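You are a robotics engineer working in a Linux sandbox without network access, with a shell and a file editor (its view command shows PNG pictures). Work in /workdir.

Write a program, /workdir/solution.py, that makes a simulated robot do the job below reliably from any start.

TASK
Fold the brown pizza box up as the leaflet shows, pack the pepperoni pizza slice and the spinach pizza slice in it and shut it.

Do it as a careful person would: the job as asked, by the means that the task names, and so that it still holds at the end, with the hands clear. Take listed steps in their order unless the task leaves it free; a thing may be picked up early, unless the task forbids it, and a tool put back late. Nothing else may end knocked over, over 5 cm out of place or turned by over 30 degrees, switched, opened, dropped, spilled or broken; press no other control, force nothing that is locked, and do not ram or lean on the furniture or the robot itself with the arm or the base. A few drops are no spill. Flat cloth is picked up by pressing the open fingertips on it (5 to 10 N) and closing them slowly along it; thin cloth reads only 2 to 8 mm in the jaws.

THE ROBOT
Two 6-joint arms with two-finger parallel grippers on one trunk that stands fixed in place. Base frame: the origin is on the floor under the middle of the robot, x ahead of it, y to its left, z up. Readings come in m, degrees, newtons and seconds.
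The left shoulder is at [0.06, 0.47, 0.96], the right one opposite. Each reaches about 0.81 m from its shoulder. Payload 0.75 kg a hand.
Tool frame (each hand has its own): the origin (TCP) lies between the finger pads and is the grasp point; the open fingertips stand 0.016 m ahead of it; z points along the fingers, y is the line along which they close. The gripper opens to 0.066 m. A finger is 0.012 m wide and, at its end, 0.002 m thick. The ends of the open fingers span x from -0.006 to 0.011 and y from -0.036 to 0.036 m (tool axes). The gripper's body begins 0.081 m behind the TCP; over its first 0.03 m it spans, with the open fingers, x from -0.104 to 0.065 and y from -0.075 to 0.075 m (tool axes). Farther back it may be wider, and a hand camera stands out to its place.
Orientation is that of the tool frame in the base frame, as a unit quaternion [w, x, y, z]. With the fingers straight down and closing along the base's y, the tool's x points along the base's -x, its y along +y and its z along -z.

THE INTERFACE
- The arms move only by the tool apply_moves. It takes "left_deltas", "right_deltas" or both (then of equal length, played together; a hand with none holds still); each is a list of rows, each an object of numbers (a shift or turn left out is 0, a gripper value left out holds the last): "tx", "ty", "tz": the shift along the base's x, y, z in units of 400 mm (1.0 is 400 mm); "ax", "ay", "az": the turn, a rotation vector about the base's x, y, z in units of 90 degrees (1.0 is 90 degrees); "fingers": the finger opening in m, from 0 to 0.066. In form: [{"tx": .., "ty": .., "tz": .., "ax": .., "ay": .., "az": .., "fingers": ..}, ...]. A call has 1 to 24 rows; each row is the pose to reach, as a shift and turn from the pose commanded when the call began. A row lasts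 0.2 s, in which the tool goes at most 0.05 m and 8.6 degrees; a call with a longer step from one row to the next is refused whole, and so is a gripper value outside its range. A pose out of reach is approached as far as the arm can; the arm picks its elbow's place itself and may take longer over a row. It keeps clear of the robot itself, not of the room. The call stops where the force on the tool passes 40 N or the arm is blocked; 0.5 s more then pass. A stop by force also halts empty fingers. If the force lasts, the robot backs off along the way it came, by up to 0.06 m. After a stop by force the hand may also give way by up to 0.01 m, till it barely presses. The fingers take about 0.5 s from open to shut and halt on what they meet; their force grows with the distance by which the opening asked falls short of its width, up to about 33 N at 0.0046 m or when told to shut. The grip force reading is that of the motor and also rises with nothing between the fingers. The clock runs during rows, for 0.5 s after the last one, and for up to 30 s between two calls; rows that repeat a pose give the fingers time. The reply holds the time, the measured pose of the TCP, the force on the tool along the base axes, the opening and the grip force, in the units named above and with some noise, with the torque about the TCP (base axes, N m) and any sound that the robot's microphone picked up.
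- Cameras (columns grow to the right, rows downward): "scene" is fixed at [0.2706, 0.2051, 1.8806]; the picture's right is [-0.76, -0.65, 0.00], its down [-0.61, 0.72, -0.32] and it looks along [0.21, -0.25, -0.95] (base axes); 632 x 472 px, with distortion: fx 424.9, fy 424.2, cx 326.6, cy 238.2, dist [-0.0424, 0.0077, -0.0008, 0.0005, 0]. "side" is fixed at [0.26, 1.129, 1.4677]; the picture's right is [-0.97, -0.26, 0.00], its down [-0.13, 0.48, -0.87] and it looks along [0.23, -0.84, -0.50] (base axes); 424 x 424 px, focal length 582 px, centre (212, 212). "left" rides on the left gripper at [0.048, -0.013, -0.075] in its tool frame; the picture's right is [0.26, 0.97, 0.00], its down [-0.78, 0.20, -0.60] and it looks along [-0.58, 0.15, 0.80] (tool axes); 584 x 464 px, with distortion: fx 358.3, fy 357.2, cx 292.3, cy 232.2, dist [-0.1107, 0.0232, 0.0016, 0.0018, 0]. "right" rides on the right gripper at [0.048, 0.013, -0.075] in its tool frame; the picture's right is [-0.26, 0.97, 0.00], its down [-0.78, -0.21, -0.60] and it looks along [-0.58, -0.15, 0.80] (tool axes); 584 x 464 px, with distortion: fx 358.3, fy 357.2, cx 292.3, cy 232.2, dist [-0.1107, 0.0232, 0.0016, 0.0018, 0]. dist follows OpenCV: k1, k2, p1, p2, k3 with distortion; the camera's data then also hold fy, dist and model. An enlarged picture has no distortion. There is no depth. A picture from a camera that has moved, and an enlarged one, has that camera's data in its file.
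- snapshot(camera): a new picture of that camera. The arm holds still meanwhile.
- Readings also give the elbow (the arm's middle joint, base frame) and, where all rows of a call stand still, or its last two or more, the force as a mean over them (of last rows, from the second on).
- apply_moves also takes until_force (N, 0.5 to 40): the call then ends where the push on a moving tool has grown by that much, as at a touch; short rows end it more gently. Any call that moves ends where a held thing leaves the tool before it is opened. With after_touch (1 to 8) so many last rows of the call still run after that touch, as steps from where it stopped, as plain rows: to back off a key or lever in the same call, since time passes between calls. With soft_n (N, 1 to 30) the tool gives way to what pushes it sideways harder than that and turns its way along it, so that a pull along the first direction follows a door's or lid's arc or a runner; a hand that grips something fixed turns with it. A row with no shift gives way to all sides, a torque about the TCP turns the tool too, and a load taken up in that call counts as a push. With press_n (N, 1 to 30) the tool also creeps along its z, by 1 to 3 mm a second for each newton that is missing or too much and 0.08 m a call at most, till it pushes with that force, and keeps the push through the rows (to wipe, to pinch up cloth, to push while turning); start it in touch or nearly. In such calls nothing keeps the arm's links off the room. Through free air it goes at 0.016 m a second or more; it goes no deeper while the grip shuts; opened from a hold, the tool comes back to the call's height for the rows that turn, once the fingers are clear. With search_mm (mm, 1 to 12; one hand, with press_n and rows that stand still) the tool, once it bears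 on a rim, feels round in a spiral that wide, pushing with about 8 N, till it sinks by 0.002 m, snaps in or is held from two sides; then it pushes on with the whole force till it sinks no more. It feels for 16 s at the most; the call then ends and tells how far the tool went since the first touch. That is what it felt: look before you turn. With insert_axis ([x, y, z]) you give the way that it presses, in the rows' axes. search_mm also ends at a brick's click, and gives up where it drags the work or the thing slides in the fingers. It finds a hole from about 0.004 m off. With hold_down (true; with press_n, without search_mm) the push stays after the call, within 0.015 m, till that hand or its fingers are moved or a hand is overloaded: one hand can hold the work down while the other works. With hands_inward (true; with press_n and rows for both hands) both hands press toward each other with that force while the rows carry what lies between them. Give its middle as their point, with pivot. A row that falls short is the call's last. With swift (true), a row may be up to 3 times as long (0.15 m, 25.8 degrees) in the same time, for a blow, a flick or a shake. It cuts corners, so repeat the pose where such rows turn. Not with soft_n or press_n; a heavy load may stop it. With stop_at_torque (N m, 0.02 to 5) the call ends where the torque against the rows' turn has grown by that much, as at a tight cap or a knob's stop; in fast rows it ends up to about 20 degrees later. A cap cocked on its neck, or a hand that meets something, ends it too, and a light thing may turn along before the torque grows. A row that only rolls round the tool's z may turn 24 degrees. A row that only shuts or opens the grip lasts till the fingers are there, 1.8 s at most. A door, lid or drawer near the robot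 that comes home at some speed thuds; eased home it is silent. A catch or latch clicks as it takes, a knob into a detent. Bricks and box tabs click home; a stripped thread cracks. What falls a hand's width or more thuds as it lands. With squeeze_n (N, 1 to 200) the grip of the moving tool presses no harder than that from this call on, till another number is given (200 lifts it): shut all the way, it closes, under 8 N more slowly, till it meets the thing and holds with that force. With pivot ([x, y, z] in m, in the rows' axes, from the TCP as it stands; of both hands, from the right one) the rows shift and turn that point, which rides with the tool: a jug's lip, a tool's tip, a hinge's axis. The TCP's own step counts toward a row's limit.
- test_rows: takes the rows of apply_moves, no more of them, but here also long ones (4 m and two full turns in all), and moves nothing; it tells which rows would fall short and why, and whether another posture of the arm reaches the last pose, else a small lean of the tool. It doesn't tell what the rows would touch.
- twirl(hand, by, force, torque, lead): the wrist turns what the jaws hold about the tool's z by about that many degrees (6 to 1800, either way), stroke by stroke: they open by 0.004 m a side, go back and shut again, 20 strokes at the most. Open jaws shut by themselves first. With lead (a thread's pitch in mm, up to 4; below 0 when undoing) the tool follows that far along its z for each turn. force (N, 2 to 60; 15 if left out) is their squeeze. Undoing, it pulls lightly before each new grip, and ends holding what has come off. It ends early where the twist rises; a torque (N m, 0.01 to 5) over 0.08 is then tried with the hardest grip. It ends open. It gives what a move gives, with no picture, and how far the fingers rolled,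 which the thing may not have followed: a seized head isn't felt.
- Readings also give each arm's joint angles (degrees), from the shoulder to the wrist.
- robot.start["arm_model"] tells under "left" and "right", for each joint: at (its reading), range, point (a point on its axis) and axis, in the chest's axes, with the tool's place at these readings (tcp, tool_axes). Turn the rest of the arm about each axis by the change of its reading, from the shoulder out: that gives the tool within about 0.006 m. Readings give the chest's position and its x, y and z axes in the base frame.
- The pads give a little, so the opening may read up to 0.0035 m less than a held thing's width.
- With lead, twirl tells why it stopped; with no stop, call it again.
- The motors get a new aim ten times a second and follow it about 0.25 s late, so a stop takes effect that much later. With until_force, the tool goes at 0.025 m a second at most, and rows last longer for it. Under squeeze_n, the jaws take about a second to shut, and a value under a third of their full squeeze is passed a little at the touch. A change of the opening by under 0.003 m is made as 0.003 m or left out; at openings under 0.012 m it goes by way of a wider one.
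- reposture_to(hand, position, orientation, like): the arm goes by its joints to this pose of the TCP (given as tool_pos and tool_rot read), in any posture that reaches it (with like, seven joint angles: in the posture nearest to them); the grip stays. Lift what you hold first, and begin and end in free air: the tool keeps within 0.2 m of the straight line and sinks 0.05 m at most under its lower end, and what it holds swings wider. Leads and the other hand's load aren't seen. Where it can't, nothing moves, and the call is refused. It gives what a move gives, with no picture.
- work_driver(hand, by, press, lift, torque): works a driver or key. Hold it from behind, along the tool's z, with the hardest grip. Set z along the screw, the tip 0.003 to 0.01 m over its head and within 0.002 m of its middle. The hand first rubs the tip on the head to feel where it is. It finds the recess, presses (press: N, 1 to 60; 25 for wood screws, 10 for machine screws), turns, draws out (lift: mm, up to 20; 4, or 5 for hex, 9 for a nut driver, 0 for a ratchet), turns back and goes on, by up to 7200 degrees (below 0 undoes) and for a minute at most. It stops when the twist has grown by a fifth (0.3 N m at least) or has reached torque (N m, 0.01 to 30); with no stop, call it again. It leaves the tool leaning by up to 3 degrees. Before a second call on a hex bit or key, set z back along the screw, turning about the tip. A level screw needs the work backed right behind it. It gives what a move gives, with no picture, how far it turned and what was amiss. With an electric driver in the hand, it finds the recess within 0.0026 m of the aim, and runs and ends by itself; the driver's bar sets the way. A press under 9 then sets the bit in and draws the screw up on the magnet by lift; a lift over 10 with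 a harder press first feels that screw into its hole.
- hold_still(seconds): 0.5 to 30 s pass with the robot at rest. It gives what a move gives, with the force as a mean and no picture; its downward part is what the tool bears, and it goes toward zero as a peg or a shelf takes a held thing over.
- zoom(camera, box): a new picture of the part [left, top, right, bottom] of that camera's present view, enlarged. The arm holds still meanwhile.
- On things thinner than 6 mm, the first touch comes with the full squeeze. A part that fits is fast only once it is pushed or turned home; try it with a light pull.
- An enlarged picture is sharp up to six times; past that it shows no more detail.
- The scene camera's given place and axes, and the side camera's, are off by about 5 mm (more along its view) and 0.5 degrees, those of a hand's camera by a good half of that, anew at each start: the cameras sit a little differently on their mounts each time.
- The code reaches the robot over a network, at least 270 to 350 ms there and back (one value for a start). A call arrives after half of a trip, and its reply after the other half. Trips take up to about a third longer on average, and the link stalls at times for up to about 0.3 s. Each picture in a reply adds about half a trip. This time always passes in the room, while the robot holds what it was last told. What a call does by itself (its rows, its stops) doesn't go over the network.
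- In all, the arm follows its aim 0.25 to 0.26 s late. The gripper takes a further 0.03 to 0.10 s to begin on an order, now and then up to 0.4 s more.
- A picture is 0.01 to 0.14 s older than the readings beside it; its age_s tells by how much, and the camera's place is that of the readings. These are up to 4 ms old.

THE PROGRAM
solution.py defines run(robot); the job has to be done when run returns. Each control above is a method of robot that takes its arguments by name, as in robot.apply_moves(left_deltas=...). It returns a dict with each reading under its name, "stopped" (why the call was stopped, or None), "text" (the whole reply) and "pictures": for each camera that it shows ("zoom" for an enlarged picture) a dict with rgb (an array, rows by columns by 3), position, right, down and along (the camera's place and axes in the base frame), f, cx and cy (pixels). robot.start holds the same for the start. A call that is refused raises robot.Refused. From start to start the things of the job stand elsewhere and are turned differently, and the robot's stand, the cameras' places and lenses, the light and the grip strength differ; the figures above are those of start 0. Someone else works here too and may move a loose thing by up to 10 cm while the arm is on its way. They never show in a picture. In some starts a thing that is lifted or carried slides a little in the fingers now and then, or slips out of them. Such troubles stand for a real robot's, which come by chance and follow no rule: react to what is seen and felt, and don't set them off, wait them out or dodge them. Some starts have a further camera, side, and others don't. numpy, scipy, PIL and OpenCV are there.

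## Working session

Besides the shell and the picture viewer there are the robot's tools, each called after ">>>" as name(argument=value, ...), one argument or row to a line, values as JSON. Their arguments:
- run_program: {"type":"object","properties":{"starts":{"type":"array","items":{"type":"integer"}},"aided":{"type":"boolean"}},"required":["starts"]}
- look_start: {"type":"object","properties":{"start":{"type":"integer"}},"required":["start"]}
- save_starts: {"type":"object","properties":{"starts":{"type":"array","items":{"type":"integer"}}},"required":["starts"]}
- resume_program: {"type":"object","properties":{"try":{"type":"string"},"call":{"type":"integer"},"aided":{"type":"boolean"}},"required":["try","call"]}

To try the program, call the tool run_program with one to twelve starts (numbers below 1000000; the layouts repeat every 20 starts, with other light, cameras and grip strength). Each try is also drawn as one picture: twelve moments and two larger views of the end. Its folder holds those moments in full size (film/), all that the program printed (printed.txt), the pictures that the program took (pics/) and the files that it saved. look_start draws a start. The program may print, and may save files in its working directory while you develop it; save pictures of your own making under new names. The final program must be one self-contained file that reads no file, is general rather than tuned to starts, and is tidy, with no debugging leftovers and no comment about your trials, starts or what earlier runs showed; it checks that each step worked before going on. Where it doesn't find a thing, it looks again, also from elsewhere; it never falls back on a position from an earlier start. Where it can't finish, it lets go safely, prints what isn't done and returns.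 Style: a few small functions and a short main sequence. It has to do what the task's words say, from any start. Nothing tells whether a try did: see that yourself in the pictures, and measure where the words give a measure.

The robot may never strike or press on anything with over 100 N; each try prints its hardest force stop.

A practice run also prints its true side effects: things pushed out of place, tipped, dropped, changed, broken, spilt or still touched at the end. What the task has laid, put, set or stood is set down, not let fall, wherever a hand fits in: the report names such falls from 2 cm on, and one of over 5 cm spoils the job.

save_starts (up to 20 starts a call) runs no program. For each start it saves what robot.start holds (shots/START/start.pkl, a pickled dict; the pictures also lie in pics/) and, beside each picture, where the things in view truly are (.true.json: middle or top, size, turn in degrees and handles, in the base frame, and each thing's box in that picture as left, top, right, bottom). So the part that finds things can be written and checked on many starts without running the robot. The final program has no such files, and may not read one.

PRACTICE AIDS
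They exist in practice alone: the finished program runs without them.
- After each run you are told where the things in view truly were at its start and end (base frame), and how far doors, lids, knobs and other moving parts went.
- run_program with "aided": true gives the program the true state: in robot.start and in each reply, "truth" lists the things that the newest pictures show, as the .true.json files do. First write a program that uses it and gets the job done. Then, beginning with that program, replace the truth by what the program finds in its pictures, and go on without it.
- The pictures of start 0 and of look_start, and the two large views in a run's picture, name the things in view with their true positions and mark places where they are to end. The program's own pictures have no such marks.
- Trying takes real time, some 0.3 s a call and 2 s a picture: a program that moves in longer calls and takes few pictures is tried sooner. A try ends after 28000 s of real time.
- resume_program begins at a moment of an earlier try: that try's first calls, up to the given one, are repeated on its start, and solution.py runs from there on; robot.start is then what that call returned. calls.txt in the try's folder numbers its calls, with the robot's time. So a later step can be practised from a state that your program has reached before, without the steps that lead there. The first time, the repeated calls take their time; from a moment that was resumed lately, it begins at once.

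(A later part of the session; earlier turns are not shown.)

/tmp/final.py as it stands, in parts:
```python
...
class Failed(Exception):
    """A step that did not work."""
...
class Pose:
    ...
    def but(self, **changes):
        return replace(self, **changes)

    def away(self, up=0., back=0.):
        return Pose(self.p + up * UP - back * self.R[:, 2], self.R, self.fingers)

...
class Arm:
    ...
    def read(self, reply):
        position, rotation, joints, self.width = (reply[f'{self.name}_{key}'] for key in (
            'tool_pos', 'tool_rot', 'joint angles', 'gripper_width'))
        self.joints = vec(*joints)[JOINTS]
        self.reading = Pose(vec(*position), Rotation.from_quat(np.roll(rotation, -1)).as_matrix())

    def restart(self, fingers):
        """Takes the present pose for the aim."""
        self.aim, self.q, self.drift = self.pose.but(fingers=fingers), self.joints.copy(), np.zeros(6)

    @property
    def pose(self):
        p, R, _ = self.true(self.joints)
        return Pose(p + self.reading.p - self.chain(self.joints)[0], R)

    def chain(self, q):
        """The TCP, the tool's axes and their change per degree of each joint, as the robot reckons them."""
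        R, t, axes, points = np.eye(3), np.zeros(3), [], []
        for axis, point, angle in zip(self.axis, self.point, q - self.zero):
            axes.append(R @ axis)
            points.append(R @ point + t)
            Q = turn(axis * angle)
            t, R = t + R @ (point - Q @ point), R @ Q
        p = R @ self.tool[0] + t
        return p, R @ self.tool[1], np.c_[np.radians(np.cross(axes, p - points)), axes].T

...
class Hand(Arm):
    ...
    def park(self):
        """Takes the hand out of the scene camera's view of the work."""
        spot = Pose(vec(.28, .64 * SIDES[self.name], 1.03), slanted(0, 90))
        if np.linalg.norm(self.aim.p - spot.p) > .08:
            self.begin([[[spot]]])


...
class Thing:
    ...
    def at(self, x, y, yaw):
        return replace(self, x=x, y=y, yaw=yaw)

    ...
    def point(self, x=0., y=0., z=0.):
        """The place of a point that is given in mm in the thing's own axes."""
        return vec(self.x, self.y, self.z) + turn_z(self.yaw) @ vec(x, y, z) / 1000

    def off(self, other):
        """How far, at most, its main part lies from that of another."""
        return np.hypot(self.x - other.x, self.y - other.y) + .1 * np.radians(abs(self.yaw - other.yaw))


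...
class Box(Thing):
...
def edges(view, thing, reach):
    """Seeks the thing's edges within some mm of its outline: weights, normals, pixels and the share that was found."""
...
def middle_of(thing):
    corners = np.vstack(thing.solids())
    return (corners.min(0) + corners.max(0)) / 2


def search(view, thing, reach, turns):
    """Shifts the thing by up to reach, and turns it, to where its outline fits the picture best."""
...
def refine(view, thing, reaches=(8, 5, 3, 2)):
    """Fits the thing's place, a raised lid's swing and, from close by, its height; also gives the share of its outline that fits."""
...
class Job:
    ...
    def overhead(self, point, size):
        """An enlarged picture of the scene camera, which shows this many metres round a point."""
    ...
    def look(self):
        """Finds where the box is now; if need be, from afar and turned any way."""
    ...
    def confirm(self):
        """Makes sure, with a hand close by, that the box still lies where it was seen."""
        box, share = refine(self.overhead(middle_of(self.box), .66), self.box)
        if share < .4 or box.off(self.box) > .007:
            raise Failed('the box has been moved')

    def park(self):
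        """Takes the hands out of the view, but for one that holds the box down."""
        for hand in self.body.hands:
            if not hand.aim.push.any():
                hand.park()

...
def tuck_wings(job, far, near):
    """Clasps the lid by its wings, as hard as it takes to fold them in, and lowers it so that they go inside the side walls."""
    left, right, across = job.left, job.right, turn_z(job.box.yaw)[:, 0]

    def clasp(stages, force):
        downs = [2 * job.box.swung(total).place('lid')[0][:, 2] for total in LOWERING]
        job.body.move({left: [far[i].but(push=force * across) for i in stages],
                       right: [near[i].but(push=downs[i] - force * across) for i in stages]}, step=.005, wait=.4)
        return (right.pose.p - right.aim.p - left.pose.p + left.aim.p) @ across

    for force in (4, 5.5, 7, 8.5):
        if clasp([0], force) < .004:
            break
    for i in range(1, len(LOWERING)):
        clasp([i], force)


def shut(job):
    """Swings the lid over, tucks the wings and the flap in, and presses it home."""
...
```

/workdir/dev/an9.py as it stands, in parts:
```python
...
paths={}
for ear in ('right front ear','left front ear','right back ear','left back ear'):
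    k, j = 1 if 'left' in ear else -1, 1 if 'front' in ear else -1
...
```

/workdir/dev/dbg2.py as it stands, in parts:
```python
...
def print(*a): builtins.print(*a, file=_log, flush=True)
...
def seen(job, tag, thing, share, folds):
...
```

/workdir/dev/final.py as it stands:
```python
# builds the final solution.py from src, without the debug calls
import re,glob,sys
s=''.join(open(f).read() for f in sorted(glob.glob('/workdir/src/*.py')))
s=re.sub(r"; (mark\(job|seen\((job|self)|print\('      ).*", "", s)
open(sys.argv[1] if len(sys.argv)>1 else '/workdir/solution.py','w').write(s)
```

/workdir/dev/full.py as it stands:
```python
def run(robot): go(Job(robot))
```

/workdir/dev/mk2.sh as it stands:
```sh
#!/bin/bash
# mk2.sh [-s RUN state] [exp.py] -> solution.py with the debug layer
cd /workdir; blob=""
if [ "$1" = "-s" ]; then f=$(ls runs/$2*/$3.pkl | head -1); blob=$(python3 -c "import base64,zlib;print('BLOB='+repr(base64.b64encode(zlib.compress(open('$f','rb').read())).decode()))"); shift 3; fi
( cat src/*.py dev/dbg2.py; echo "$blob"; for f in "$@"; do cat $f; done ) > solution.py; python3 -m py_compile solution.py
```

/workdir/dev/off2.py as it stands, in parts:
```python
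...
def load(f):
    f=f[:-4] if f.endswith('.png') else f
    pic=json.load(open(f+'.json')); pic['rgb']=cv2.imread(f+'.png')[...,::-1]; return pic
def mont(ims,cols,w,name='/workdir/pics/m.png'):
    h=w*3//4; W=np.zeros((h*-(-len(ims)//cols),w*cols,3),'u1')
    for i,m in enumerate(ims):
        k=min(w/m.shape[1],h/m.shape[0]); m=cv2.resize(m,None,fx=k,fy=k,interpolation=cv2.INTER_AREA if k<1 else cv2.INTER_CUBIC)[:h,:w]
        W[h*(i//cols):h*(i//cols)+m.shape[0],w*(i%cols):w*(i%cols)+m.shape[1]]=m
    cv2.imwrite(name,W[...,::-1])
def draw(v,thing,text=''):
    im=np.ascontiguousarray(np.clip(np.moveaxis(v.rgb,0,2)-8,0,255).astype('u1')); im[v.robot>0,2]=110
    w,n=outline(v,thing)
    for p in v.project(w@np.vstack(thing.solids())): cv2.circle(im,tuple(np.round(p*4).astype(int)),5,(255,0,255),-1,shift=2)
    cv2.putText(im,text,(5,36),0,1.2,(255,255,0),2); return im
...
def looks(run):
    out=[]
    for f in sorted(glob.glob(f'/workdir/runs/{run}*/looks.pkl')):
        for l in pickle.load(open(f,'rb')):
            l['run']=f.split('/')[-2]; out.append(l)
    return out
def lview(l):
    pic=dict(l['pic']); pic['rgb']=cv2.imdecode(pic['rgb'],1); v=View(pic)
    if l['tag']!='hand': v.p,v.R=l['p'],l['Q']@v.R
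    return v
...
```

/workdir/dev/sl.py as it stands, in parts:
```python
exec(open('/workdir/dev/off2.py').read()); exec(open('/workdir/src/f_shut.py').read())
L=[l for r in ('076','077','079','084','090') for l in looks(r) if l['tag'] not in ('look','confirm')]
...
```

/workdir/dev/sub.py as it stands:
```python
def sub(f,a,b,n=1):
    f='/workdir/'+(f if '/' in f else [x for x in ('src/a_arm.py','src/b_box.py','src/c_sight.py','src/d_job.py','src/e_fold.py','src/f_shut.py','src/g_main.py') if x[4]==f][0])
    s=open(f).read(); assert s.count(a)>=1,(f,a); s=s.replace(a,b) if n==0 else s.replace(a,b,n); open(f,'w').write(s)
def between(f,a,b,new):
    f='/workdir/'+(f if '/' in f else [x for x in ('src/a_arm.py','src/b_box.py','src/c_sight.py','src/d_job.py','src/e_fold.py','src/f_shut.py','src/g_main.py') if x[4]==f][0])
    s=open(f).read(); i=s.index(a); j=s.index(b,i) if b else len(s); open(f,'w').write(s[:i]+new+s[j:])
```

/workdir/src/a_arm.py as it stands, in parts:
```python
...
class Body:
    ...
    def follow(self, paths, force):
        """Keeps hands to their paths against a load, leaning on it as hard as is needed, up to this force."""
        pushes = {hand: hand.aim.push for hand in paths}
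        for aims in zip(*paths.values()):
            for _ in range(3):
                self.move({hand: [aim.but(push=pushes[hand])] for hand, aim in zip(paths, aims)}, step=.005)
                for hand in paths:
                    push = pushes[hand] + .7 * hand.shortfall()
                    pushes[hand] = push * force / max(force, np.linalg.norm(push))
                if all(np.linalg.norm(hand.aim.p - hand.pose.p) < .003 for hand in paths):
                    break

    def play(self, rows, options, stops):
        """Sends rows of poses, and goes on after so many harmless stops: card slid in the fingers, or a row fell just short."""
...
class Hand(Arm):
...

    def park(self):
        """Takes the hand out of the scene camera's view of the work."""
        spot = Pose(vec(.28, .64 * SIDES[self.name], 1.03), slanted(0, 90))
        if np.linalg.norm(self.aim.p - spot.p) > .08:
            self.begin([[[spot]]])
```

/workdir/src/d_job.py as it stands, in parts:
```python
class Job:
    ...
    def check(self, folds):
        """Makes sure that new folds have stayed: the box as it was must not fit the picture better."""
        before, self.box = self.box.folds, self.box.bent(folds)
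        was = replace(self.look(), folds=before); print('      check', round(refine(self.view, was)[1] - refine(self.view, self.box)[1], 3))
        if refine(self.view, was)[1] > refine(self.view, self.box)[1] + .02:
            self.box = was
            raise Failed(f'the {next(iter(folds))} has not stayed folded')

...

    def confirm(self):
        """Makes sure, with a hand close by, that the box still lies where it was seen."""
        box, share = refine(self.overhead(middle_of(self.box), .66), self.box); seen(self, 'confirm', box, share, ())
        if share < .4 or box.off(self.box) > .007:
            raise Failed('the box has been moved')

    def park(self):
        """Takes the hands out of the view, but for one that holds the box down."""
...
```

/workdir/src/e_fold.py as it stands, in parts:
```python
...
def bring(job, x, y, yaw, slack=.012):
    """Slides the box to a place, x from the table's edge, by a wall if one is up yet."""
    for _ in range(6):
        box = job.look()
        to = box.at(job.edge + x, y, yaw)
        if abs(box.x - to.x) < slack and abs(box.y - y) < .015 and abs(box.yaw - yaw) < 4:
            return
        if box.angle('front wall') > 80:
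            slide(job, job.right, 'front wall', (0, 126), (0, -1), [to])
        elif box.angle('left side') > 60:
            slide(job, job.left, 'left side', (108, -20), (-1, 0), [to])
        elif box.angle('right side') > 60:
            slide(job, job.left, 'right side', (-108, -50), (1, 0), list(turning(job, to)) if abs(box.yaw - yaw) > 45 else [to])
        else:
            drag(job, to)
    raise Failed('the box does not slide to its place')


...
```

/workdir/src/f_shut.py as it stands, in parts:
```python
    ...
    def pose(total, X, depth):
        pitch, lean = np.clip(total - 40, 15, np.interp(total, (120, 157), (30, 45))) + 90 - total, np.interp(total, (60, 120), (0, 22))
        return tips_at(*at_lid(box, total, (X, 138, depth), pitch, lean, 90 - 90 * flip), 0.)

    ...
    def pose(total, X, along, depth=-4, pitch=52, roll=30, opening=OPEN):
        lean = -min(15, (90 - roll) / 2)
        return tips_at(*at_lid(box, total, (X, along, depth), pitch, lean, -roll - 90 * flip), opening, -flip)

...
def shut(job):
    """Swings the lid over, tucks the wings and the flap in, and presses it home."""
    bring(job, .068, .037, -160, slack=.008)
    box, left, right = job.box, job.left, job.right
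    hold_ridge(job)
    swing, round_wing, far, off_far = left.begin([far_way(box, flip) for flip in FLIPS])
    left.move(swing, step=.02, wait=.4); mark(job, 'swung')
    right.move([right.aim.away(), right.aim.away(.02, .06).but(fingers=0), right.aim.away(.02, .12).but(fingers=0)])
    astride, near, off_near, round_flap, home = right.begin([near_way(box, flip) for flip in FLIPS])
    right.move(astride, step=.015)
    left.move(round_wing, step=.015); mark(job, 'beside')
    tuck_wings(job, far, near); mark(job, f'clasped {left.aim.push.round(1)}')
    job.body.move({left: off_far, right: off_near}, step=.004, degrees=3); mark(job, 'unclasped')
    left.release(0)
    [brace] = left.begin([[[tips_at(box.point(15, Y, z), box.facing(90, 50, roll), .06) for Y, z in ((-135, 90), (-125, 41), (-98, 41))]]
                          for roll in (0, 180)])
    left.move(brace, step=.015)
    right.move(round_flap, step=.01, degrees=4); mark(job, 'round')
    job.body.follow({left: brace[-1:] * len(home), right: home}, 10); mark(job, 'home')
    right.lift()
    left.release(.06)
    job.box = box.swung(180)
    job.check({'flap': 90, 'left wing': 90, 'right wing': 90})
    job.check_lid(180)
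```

>>> resume_program(
  try="091_start54",
  call=549,
  aided=true,
)

```text
start 54: the program ran to its end; ended at 1217 s after 5 calls; force stops 0; side effects: pizza box lid is still touched; picture: runs/093_start54/film.png
truly, at the start (base frame, m): brown pizza box middle [0.538, 0.237, 0.741], turned 168.0 degrees; pepperoni pizza slice middle [0.478, -0.302, 0.763], turned -74.0 degrees; brown pizza box inside top [0.537, 0.236, 0.743], turned 168.0 degrees; spinach pizza slice middle [0.611, -0.272, 0.763], turned -81.0 degrees; brown pizza box right back ear middle [0.4, 0.144, 0.741], turned to 0.0 degrees (shut 90.0, open 0.0); brown pizza box right side middle [0.425, 0.261, 0.741], turned to 0.0 degrees (shut 90.0, open 0.0); brown pizza box back wall middle [0.513, 0.119, 0.741], turned to -0.0 degrees (shut 90.0, open 0.0); brown pizza box right lid wing middle [0.384, 0.025, 0.741], turned to 0.0 degrees (shut 90.0, open 0.0); brown pizza box lid middle [0.489, 0.006, 0.741], turned to 0.0 degrees (shut 90.0, open 0.0); brown pizza box right front ear middle [0.45, 0.381, 0.741], turned to -0.0 degrees (shut 90.0, open 0.0); brown pizza box lid flap middle [0.465, -0.102, 0.741], turned to 0.0 degrees (shut 90.0, open 0.0); brown pizza box front wall middle [0.563, 0.355, 0.741], turned to -0.0 degrees (shut 90.0, open 0.0); brown pizza box left back ear middle [0.626, 0.096, 0.741], turned to 0.0 degrees (shut 90.0, open 0.0); brown pizza box left side middle [0.651, 0.213, 0.741], turned to 0.0 degrees (shut 90.0, open 0.0); brown pizza box wall top middle [0.569, 0.382, 0.741], turned to -0.0 degrees (shut 90.0, open 0.0); brown pizza box left lid wing middle [0.591, -0.019, 0.741], turned to 0.0 degrees (shut 90.0, open 0.0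)
truly, at the end (base frame, m): brown pizza box middle [0.412, 0.029, 0.741], turned 15.0 degrees; pepperoni pizza slice middle [0.413, 0.071, 0.754], turned -74.0 degrees; brown pizza box inside top [0.411, 0.03, 0.743], turned 15.0 degrees; spinach pizza slice middle [0.432, 0.006, 0.754], turned -73.0 degrees; brown pizza box right lid wing middle [0.492, 0.096, 0.867], turned to 64.7 degrees (shut 90.0, open 0.0); brown pizza box lid middle [0.396, 0.087, 0.872], turned to 31.4 degrees (shut 90.0, open 0.0); brown pizza box lid flap middle [0.412, 0.029, 0.952], turned to 67.7 degrees (shut 90.0, open 0.0); brown pizza box left lid wing middle [0.308, 0.046, 0.867], turned to 64.3 degrees (shut 90.0, open 0.0); brown pizza box left side middle [0.323, 0.004, 0.766], turned to 89.1 degrees (shut 90.0, open 0.0); brown pizza box right side middle [0.5, 0.053, 0.766], turned to 89.1 degrees (shut 90.0, open 0.0); brown pizza box back wall middle [0.386, 0.124, 0.766], turned to 84.8 degrees (shut 90.0, open 0.0); brown pizza box wall top middle [0.437, -0.062, 0.79], turned to 87.6 degrees (shut 90.0, open 0.0); brown pizza box inner wall middle [0.436, -0.058, 0.766], turned to 91.6 degrees (shut 90.0, open 0.0); brown pizza box right front ear middle [0.497, -0.045, 0.766], turned to 89.6 degrees (shut 90.0, open 0.0); brown pizza box front wall middle [0.437, -0.065, 0.766], turned to 89.4 degrees (shut 90.0, open 0.0); leaflet middle [0.824, 0.046, 0.873], turned -96.0 degrees
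truly, parts that move: brown pizza box right back ear turns from 90 (shut) to 0 (open) degrees: 0 at the start, 0 to 90 on the way, 90 at the end; brown pizza box right side turns from 90 (shut) to 0 (open) degrees: 0 at the start, 0 to 89.2 on the way, 89.1 at the end; brown pizza box back wall turns from 90 (shut) to 0 (open) degrees: -0 at the start, -0 to 86 on the way, 84.8 at the end; brown pizza box right lid wing turns from 90 (shut) to 0 (open) degrees: 0 at the start, 0 to 64.7 on the way, 64.7 at the end; brown pizza box lid turns from 90 (shut) to 0 (open) degrees: 0 at the start, 0 to 31.4 on the way, 31.4 at the end; brown pizza box right front ear turns from 90 (shut) to 0 (open) degrees: -0 at the start, -0 to 89.6 on the way, 89.6 at the end; brown pizza box lid flap turns from 90 (shut) to 0 (open) degrees: 0 at the start, 0 to 67.8 on the way, 67.7 at the end; brown pizza box front wall turns from 90 (shut) to 0 (open) degrees: -0 at the start, -0 to 90.5 on the way, 89.4 at the end
```

```bash
cd /workdir; for d in runs/090* runs/091*; do echo "$(basename $d) $(grep -h '^      check' $d/log.txt | awk '{printf "%6.2f", $2}')"; done; python3 - <<'E'
exec(open('/workdir/dev/off2.py').read())
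L=[l for l in looks('091_start58') if l['n'] in (185,207,212)]
ims=[]
for l in L:
    v=lview(l); b=Box(**l['after']); 
    f=dict(b.folds); 
    for a in (0,92):
        f['left front ear']=a
        bb,s=refine(v,replace(b,folds=dict(f))); im=draw(v,bb,f"{l['n']} {a} {s:.2f}"); ims.append(im)
mont(ims[2:4],2,800)
E
```

```text
090_start40  -0.21 -0.22 -0.04 -0.03 -0.06 -0.03 -0.15 -0.42 -0.14 -0.18 -0.15 -0.26
090_start41  -0.21 -0.23 -0.05 -0.03 -0.05 -0.03 -0.14 -0.41 -0.14 -0.12 -0.12 -0.22
090_start42  -0.20 -0.22 -0.01 -0.02 -0.06 -0.03 -0.16 -0.40 -0.12 -0.10 -0.13 -0.12
090_start43  -0.17 -0.18 -0.05 -0.01 -0.06 -0.02 -0.08 -0.37 -0.12 -0.09 -0.11 -0.10
090_start44  -0.21 -0.24 -0.02  0.01 -0.05 -0.04 -0.18 -0.38 -0.10 -0.10 -0.14 -0.17
090_start45  -0.21 -0.23  0.01 -0.03 -0.06 -0.04 -0.16 -0.42 -0.09 -0.07 -0.11 -0.12
090_start46  -0.22 -0.22 -0.04 -0.04 -0.06 -0.04 -0.14 -0.41 -0.11 -0.04 -0.09
090_start47  -0.22 -0.21 -0.03 -0.02 -0.05 -0.02 -0.15 -0.39 -0.11 -0.10 -0.13 -0.10
090_start48  -0.21 -0.20 -0.06 -0.03 -0.05 -0.02 -0.08 -0.50 -0.13 -0.09 -0.10 -0.25
090_start49  -0.21 -0.21 -0.02 -0.01 -0.05 -0.02 -0.12 -0.37 -0.12 -0.07 -0.12 -0.13
091_start46  -0.22 -0.22 -0.05 -0.04 -0.07 -0.02 -0.14 -0.40 -0.10 -0.05 -0.09 -0.12
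091_start50  -0.20 -0.22 -0.01 -0.02 -0.05 -0.03 -0.03 -0.26 -0.13 -0.11 -0.17 -0.12
091_start51  -0.21 -0.23 -0.04 -0.03 -0.05 -0.03 -0.16 -0.53 -0.12 -0.12 -0.12 -0.20
091_start52  -0.22 -0.22 -0.03 -0.01 -0.06 -0.02 -0.15 -0.48 -0.12 -0.09 -0.17 -0.09
091_start53  -0.17 -0.23  0.01 -0.01 -0.06 -0.02 -0.16 -0.44 -0.11 -0.10 -0.16 -0.02
091_start54  -0.14 -0.12  0.00 -0.03 -0.02 -0.03 -0.24 -0.38 -0.12 -0.11 -0.12
091_start55  -0.22 -0.14 -0.03 -0.02 -0.01 -0.00 -0.15 -0.23 -0.14 -0.14 -0.14 -0.14
091_start56  -0.21 -0.22 -0.07 -0.01 -0.06 -0.03 -0.10 -0.43 -0.11 -0.10 -0.13 -0.11
091_start57  -0.20 -0.17  0.00 -0.03 -0.03 -0.03 -0.17 -0.33 -0.14 -0.14 -0.15 -0.20
091_start58  -0.12 -0.15  0.03
091_start59  -0.22 -0.21  0.01 -0.02 -0.04 -0.03 -0.18 -0.40 -0.10 -0.10 -0.14
```

View /workdir/pics/m.png

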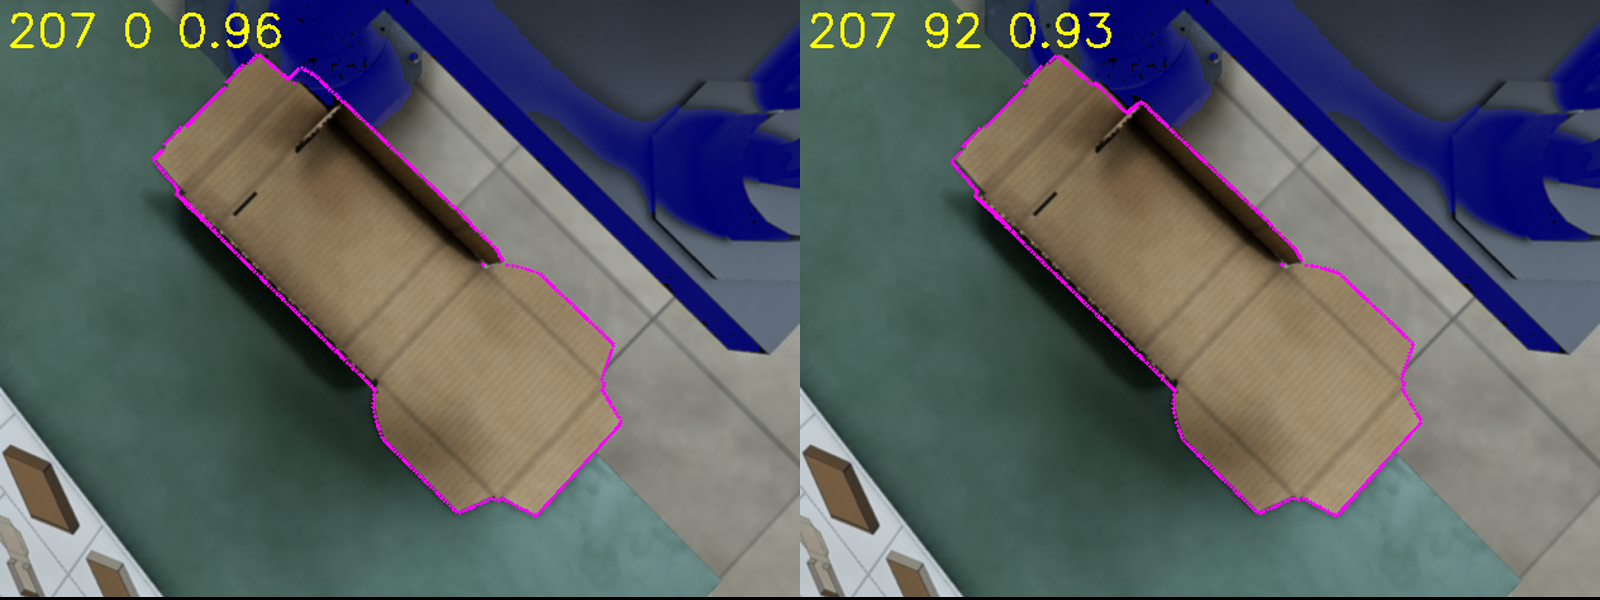

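```bash
cd /workdir && cat > /tmp/c.py <<'E'
exec(open('/workdir/dev/off2.py').read())
rng=np.random.default_rng(0); out=[]
for run in sorted(glob.glob('/workdir/runs/09[01]*')):
    last=None
    for l in looks(run.split('/')[-1]):
        if l['tag']=='look': last=l; continue
        if l['tag']!='confirm': continue
        b=Box(**l['before']); v0=lview(last); v=lview(l)
        row=dict(run=l['run'],n=l['n'],swing=b.swing,same=[(edges(v0,b,r)[3],edges(v,b,r)[3]) for r in (2,3)],ref=l['share'],off=Box(**l['after']).off(b),moved={})
        for d in (.01,.02,.05):
            a=rng.choice([0,90,180,270,rng.uniform(0,360)]); p=b.point(1000*d*np.cos(np.radians(a)),1000*d*np.sin(np.radians(a)))
            row['moved'][d]=[edges(v,b.at(p[0],p[1],b.yaw),r)[3] for r in (2,3)]
        out.append(row)
pickle.dump(out,open('/tmp/conf.pkl','wb'))
E
time python3 /tmp/c.py; python3 - <<'E'
import pickle,numpy as np
o=pickle.load(open('/tmp/conf.pkl','rb')); print(len(o))
for i in (0,1):
    d=np.array([r['same'][i][1]/r['same'][i][0] for r in o]); print('same',np.percentile(d,[0,1,5,50]).round(2), 'abs',np.percentile([r['same'][i][1] for r in o],[0,1,5,50]).round(2))
    print([(o[k]['run'],o[k]['n'],round(d[k],2),round(o[k]['off'],4)) for k in np.argsort(d)[:8]])
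    for m in (.01,.02,.05): print(m,np.percentile([r['moved'][m][i]/r['same'][i][0] for r in o],[50,80,95,99,100]).round(2))
print(sorted([(round(r['off'],4),r['run'],r['n']) for r in o])[-16:])
E
```

```text
628
same [0.8  0.87 0.92 0.99] abs [0.7  0.79 0.85 0.95]
[('091_start53', 179, np.float64(0.8), np.float64(0.0006)), ('091_start56', 414, np.float64(0.83), np.float64(0.0021)), ('091_start56', 275, np.float64(0.83), np.float64(0.0023)), ('091_start56', 473, np.float64(0.83), np.float64(0.001)), ('091_start50', 280, np.float64(0.84), np.float64(0.0019)), ('091_start56', 403, np.float64(0.85), np.float64(0.0002)), ('091_start56', 518, np.float64(0.87), np.float64(0.0003)), ('091_start56', 88, np.float64(0.87), np.float64(0.0005))]
0.01 [0.46 0.61 0.71 0.76 1.03]
0.02 [0.33 0.53 0.6  0.63 0.65]
0.05 [0.2  0.42 0.49 0.57 0.79]
same [0.78 0.89 0.95 0.99] abs [0.72 0.82 0.89 0.97]
[('091_start53', 179, np.float64(0.78), np.float64(0.0006)), ('091_start56', 473, np.float64(0.85), np.float64(0.001)), ('091_start56', 403, np.float64(0.86), np.float64(0.0002)), ('091_start50', 280, np.float64(0.87), np.float64(0.0019)), ('091_start56', 518, np.float64(0.88), np.float64(0.0003)), ('091_start50', 219, np.float64(0.88), np.float64(0.0008)), ('091_start56', 414, np.float64(0.88), np.float64(0.0021)), ('091_start56', 252, np.float64(0.89), np.float64(0.003))]
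0.01 [0.51 0.65 0.74 0.8  1.07]
0.02 [0.36 0.55 0.63 0.66 0.68]
0.05 [0.21 0.43 0.52 0.58 0.86]
[(np.float64(0.0026), '090_start45', 250), (np.float64(0.0026), '091_start53', 225), (np.float64(0.0028), '091_start56', 202), (np.float64(0.003), '091_start56', 252), (np.float64(0.0031), '090_start44', 473), (np.float64(0.0033), '091_start56', 442), (np.float64(0.0047), '090_start40', 426), (np.float64(0.0068), '090_start40', 457), (np.float64(0.0069), '091_start50', 504), (np.float64(0.0088), '091_start59', 478), (np.float64(0.0089), '091_start59', 456), (np.float64(0.0089), '091_start59', 467), (np.float64(0.0091), '091_start59', 445), (np.float64(0.0148), '091_start54', 623), (np.float64(0.0152), '091_start54', 634), (np.float64(0.0155), '091_start54', 645)]
real	2m9.824s
user	2m8.900s
sys	0m0.892s
```

```bash
cd /workdir && python3 - <<'E'
import glob,re,numpy as np
for d in sorted(glob.glob('runs/09[01]*')):
    t=open(d+'/log.txt').read(); e=float(re.search(r'edge (\S+)',t)[1]); s=t[t.index('== 0'):t.index('scooped')]
    L=[(float(a),float(b),float(c)) for a,b,c in re.findall(r'look \(([-.\d]+),([-.\d]+),([-\d]+)\)',s)]
    print(d[5:], ' | '.join(f"{1000*(x-e-.088):.0f},{1000*(y-.236):.0f},{a:.0f}" for x,y,a in L))
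E
```

```text
090_start40 54,-2,-3 | 13,-5,-2 | 9,-2,-1 | 6,-1,-0
090_start41 113,9,-12 | 29,-5,-7 | 23,4,-4 | 11,2,-2 | 9,4,-2 | 3,3,-1
090_start42 43,-41,3 | 6,-2,0
090_start43 110,30,-13 | 23,-5,-6 | 16,5,-3 | 5,3,-2
090_start44 60,11,-23 | 45,14,-10 | 17,3,-5 | 12,5,-3 | 6,3,-2
090_start45 54,19,-22 | 43,13,-8 | 15,3,-4 | 13,5,-3 | 4,4,-1
090_start46 50,8,-8 | 19,-1,-4 | 13,3,-3 | 6,2,-1
090_start47 51,1,-10 | 30,0,-6 | 22,2,-5 | 16,3,-3 | 12,4,-2 | 5,2,-1
090_start48 40,-2,5 | 3,-1,2
090_start49 40,-30,6 | 2,-3,2
091_start46 50,8,-8 | 18,-1,-4 | 13,3,-3 | 6,2,-1
091_start50 59,-2,-21 | 43,16,-9 | 17,6,-5 | 13,6,-4 | 9,5,-3 | 6,6,-2 | 4,4,-1
091_start51 51,-7,-9 | 37,-2,-7 | 23,-1,-5 | 18,2,-3 | 9,1,-2 | 8,3,-2 | 3,2,-1
091_start52 28,-1,2 | 4,-3,0
091_start53 55,-53,-0 | 17,-2,-1 | 6,-1,-0
091_start54 98,3,-12 | 30,-8,-7 | 21,3,-4 | 9,2,-2 | 7,3,-1 | 3,3,-0
091_start55 39,-12,-12 | 26,9,-5 | 10,3,-3 | 8,5,-2 | 3,3,-1
091_start56 78,17,-28 | 53,18,-12 | 16,5,-5 | 12,8,-3 | 4,2,-2
091_start57 42,-63,-12 | 24,11,-2 | 7,1,-1 | 6,3,-1
091_start58 60,13,-2 | 9,-3,-1 | 7,0,-1 | 3,0,-0
091_start59 38,-94,-2 | 13,8,0 | 3,2,0
```

```bash
cd /workdir && grep -h "\] clasped" runs/09[01]*/log.txt runs/084*/log.txt | cut -c1-170; python3 - <<'E'
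exec(open('dev/sub.py').read())
sub('d',"refine(self.view, self.box)[1] + .02:","refine(self.view, self.box)[1] + .06:")
between('d','    def confirm(self):','    def park(self):','''    def confirm(self):
        """Makes sure, with a hand close by, that the box's edges are still where they were seen."""
        view = self.overhead(middle_of(self.box), .66); seen(self, 'confirm', self.box, edges(view, self.box, 2)[3] / edges(self.view, self.box, 2)[3], ())
        if edges(view, self.box, 2)[3] < .7 * edges(self.view, self.box, 2)[3]:
            raise Failed('the box has been moved')

''')
sub('e',"""    for _ in range(6):
        box = job.look()""","""    for _ in range(10):
        box = job.look()""")
sub('f',"right.aim.away(.02, .06).but(fingers=0), right.aim.away(.02, .12).but(fingers=0)])","right.aim.away(.02, .06), right.aim.away(.02, .12).but(fingers=0)])")
sub('a',"""                if all(np.linalg.norm(hand.aim.p - hand.pose.p) < .003 for hand in paths):
                    break
""","""                if all(np.linalg.norm(hand.aim.p - hand.pose.p) < .003 for hand in paths):
                    break
            pass; print('      follow', [round(1000 * np.linalg.norm(hand.aim.p - hand.pose.p)) for hand in paths])
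""")
E
```

```text
[527] clasped [-3.7 -1.4 -0. ]: lw=98 l=57 rw=101 ([0.417, 0.027], -158, 0) l[-4 -3  2]F[-11   8   4]w0 r[ 3 -2  1]F[ 5 12 -4]w66
[556] clasped [-3.8 -1.4 -0. ]: lw=96 l=55 rw=102 ([0.423, 0.032], -156, 0) l[-4 -2  1]F[-10   8   3]w0 r[3 0 4]F[ 4 11 -2]w66
[510] clasped [-3.8 -1.4 -0. ]: lw=96 l=55 rw=103 ([0.417, 0.031], -155, 0) l[-4 -3  0]F[-11  10   3]w0 r[3 1 4]F[ 6 13 -3]w66
[530] clasped [-3.8 -1.4 -0. ]: lw=97 l=55 rw=103 ([0.419, 0.026], -154, 0) l[-2 -1  1]F[-9  8  2]w0 r[4 0 4]F[ 2  7 -2]w66
[543] clasped [-3.8 -1.4 -0. ]: lw=97 l=55 rw=103 ([0.415, 0.029], -155, 0) l[-3 -2  0]F[-8  9  2]w0 r[3 1 3]F[ 5 11 -2]w66
[549] clasped [-3.8 -1.4 -0. ]: lw=98 l=55 rw=102 ([0.416, 0.031], -155, 0) l[-3 -2  1]F[-10   8   4]w0 r[3 1 3]F[ 4 10 -3]w66
[554] clasped [-3.8 -1.4 -0. ]: lw=95 l=55 rw=103 ([0.416, 0.03], -155, 0) l[-2  0  0]F[-10   9   4]w0 r[2 1 4]F[ 4 10 -1]w66
[504] clasped [-3.8 -1.4 -0. ]: lw=97 l=56 rw=102 ([0.421, 0.029], -155, 0) l[-3 -2  0]F[-10   8   4]w0 r[5 0 3]F[ 3  6 -2]w66
[504] clasped [-3.8 -1.3 -0. ]: lw=93 l=56 rw=102 ([0.42, 0.028], -156, 0) l[-2 -1  1]F[-9  9  3]w0 r[4 0 3]F[ 5 10 -2]w66
[533] clasped [-3.7 -1.4 -0. ]: lw=94 l=55 rw=103 ([0.42, 0.036], -154, 0) l[-1 -1  0]F[-9  8  3]w0 r[4 0 4]F[ 4 10 -1]w66
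[576] clasped [-3.7 -1.4 -0. ]: lw=95 l=55 rw=102 ([0.416, 0.029], -156, 0) l[-2 -2  0]F[-10   8   3]w0 r[4 1 4]F[ 6 10 -2]w66
[575] clasped [-3.7 -1.4 -0. ]: lw=96 l=55 rw=103 ([0.419, 0.031], -153, 0) l[-2 -1  0]F[-10   9   3]w0 r[2 1 4]F[ 4 12 -2]w66
[512] clasped [-3.8 -1.4 -0. ]: lw=93 l=55 rw=103 ([0.419, 0.033], -155, 0) l[-1  0  0]F[-12  10   3]w0 r[3 0 3]F[ 4  8 -3]w66
[516] clasped [-3.8 -1.4 -0. ]: lw=92 l=55 rw=102 ([0.42, 0.032], -156, 0) l[-2 -1  0]F[-10   8   3]w0 r[3 1 3]F[ 5 11 -2]w66
[558] clasped [-3.8 -1.4 -0. ]: bw=91 lbe=94 lw=54 l=46 rbe=95 rw=55 ([0.458, -0.045], -177, 0) l[ -7 -13  17]F[-9  8 12]w0 r[11 -3  3]F[ 7 11 -3]w66
[544] clasped [-3.8 -1.4 -0. ]: lw=97 l=55 rw=103 ([0.422, 0.037], -152, 0) l[-3 -2 -1]F[-4  5  2]w0 r[3 0 3]F[ 5 10 -3]w66
[545] clasped [-3.8 -1.4 -0. ]: lw=94 l=54 rw=103 ([0.42, 0.036], -154, 0) l[-2 -1  0]F[-10   9   2]w0 r[5 0 4]F[ 4 10 -2]w66
[534] clasped [-3.8 -1.4 -0. ]: lw=96 l=55 rw=103 ([0.42, 0.035], -154, 0) l[-3 -3  0]F[-8  8  3]w0 r[3 0 4]F[ 5 11 -1]w66
[560] clasped [-3.8 -1.4 -0. ]: lw=94 l=55 rw=103 ([0.421, 0.031], -155, 0) l[-2  0  1]F[-9  8  3]w0 r[2 1 4]F[ 5 12 -1]w66
[538] clasped [-3.8 -1.4 -0. ]: lw=95 l=55 rw=103 ([0.43, 0.03], -154, 0) l[-2 -1  1]F[-7  8  3]w0 r[4 1 5]F[ 6 12 -3]w66
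[525] clasped [-3.7 -1.4 -0. ]: lw=95 l=55 rw=103 ([0.416, 0.025], -155, 0) l[-3 -2  1]F[-7  7  3]w0 r[3 1 3]F[ 4 11 -1]w66
[599] clasped [-3.8 -1.3 -0. ]:  ([0.42, 0.043], -162, 0) l[-16 -13  -2]F[-13   9   3]w0 r[15 -6  1]F[ 8 12 -4]w66
```

```bash
cd /workdir && python3 - <<'E'
exec(open('dev/sub.py').read())
sub('a',"""    def chain(self, q):""","""    @property
    def astray(self):
        return np.linalg.norm(self.aim.p - self.pose.p)

    def chain(self, q):""")
sub('a',"all(np.linalg.norm(hand.aim.p - hand.pose.p) < .003 for hand in paths)","all(hand.astray < .003 for hand in paths)")
sub('a',"pass; print('      follow', [round(1000 * np.linalg.norm(hand.aim.p - hand.pose.p)) for hand in paths])","""if any(hand.astray > .025 for hand in paths):
                raise Failed('the card does not give way')
            print('      follow', max(round(1000 * hand.astray) for hand in paths))""")
sub('f',"""        clasp([i], force)
""","""        clasp([i], force)
    if max(left.astray, right.astray) > .012:
        raise Failed('the wings do not go inside the walls')
""")
s=open('dev/final.py').read().replace("open(sys.argv","s=re.sub(r\" *print\\('      .*\\n\", '', s)\nopen(sys.argv"); open('dev/final.py','w').write(s)
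E
python3 dev/final.py /tmp/final.py && grep -n "mark\|seen(\|print" /tmp/final.py; python3 -m py_compile /tmp/final.py; dev/mk2.sh dev/full.py
```

```text
1260:            print(f'{step.__name__}: {failure}')
1278:            print('Not done:', ', '.join(' '.join([step.__name__, *details]) for step, *details in STEPS[done:]))
1280:    print('The box is folded, packed and shut.')
```

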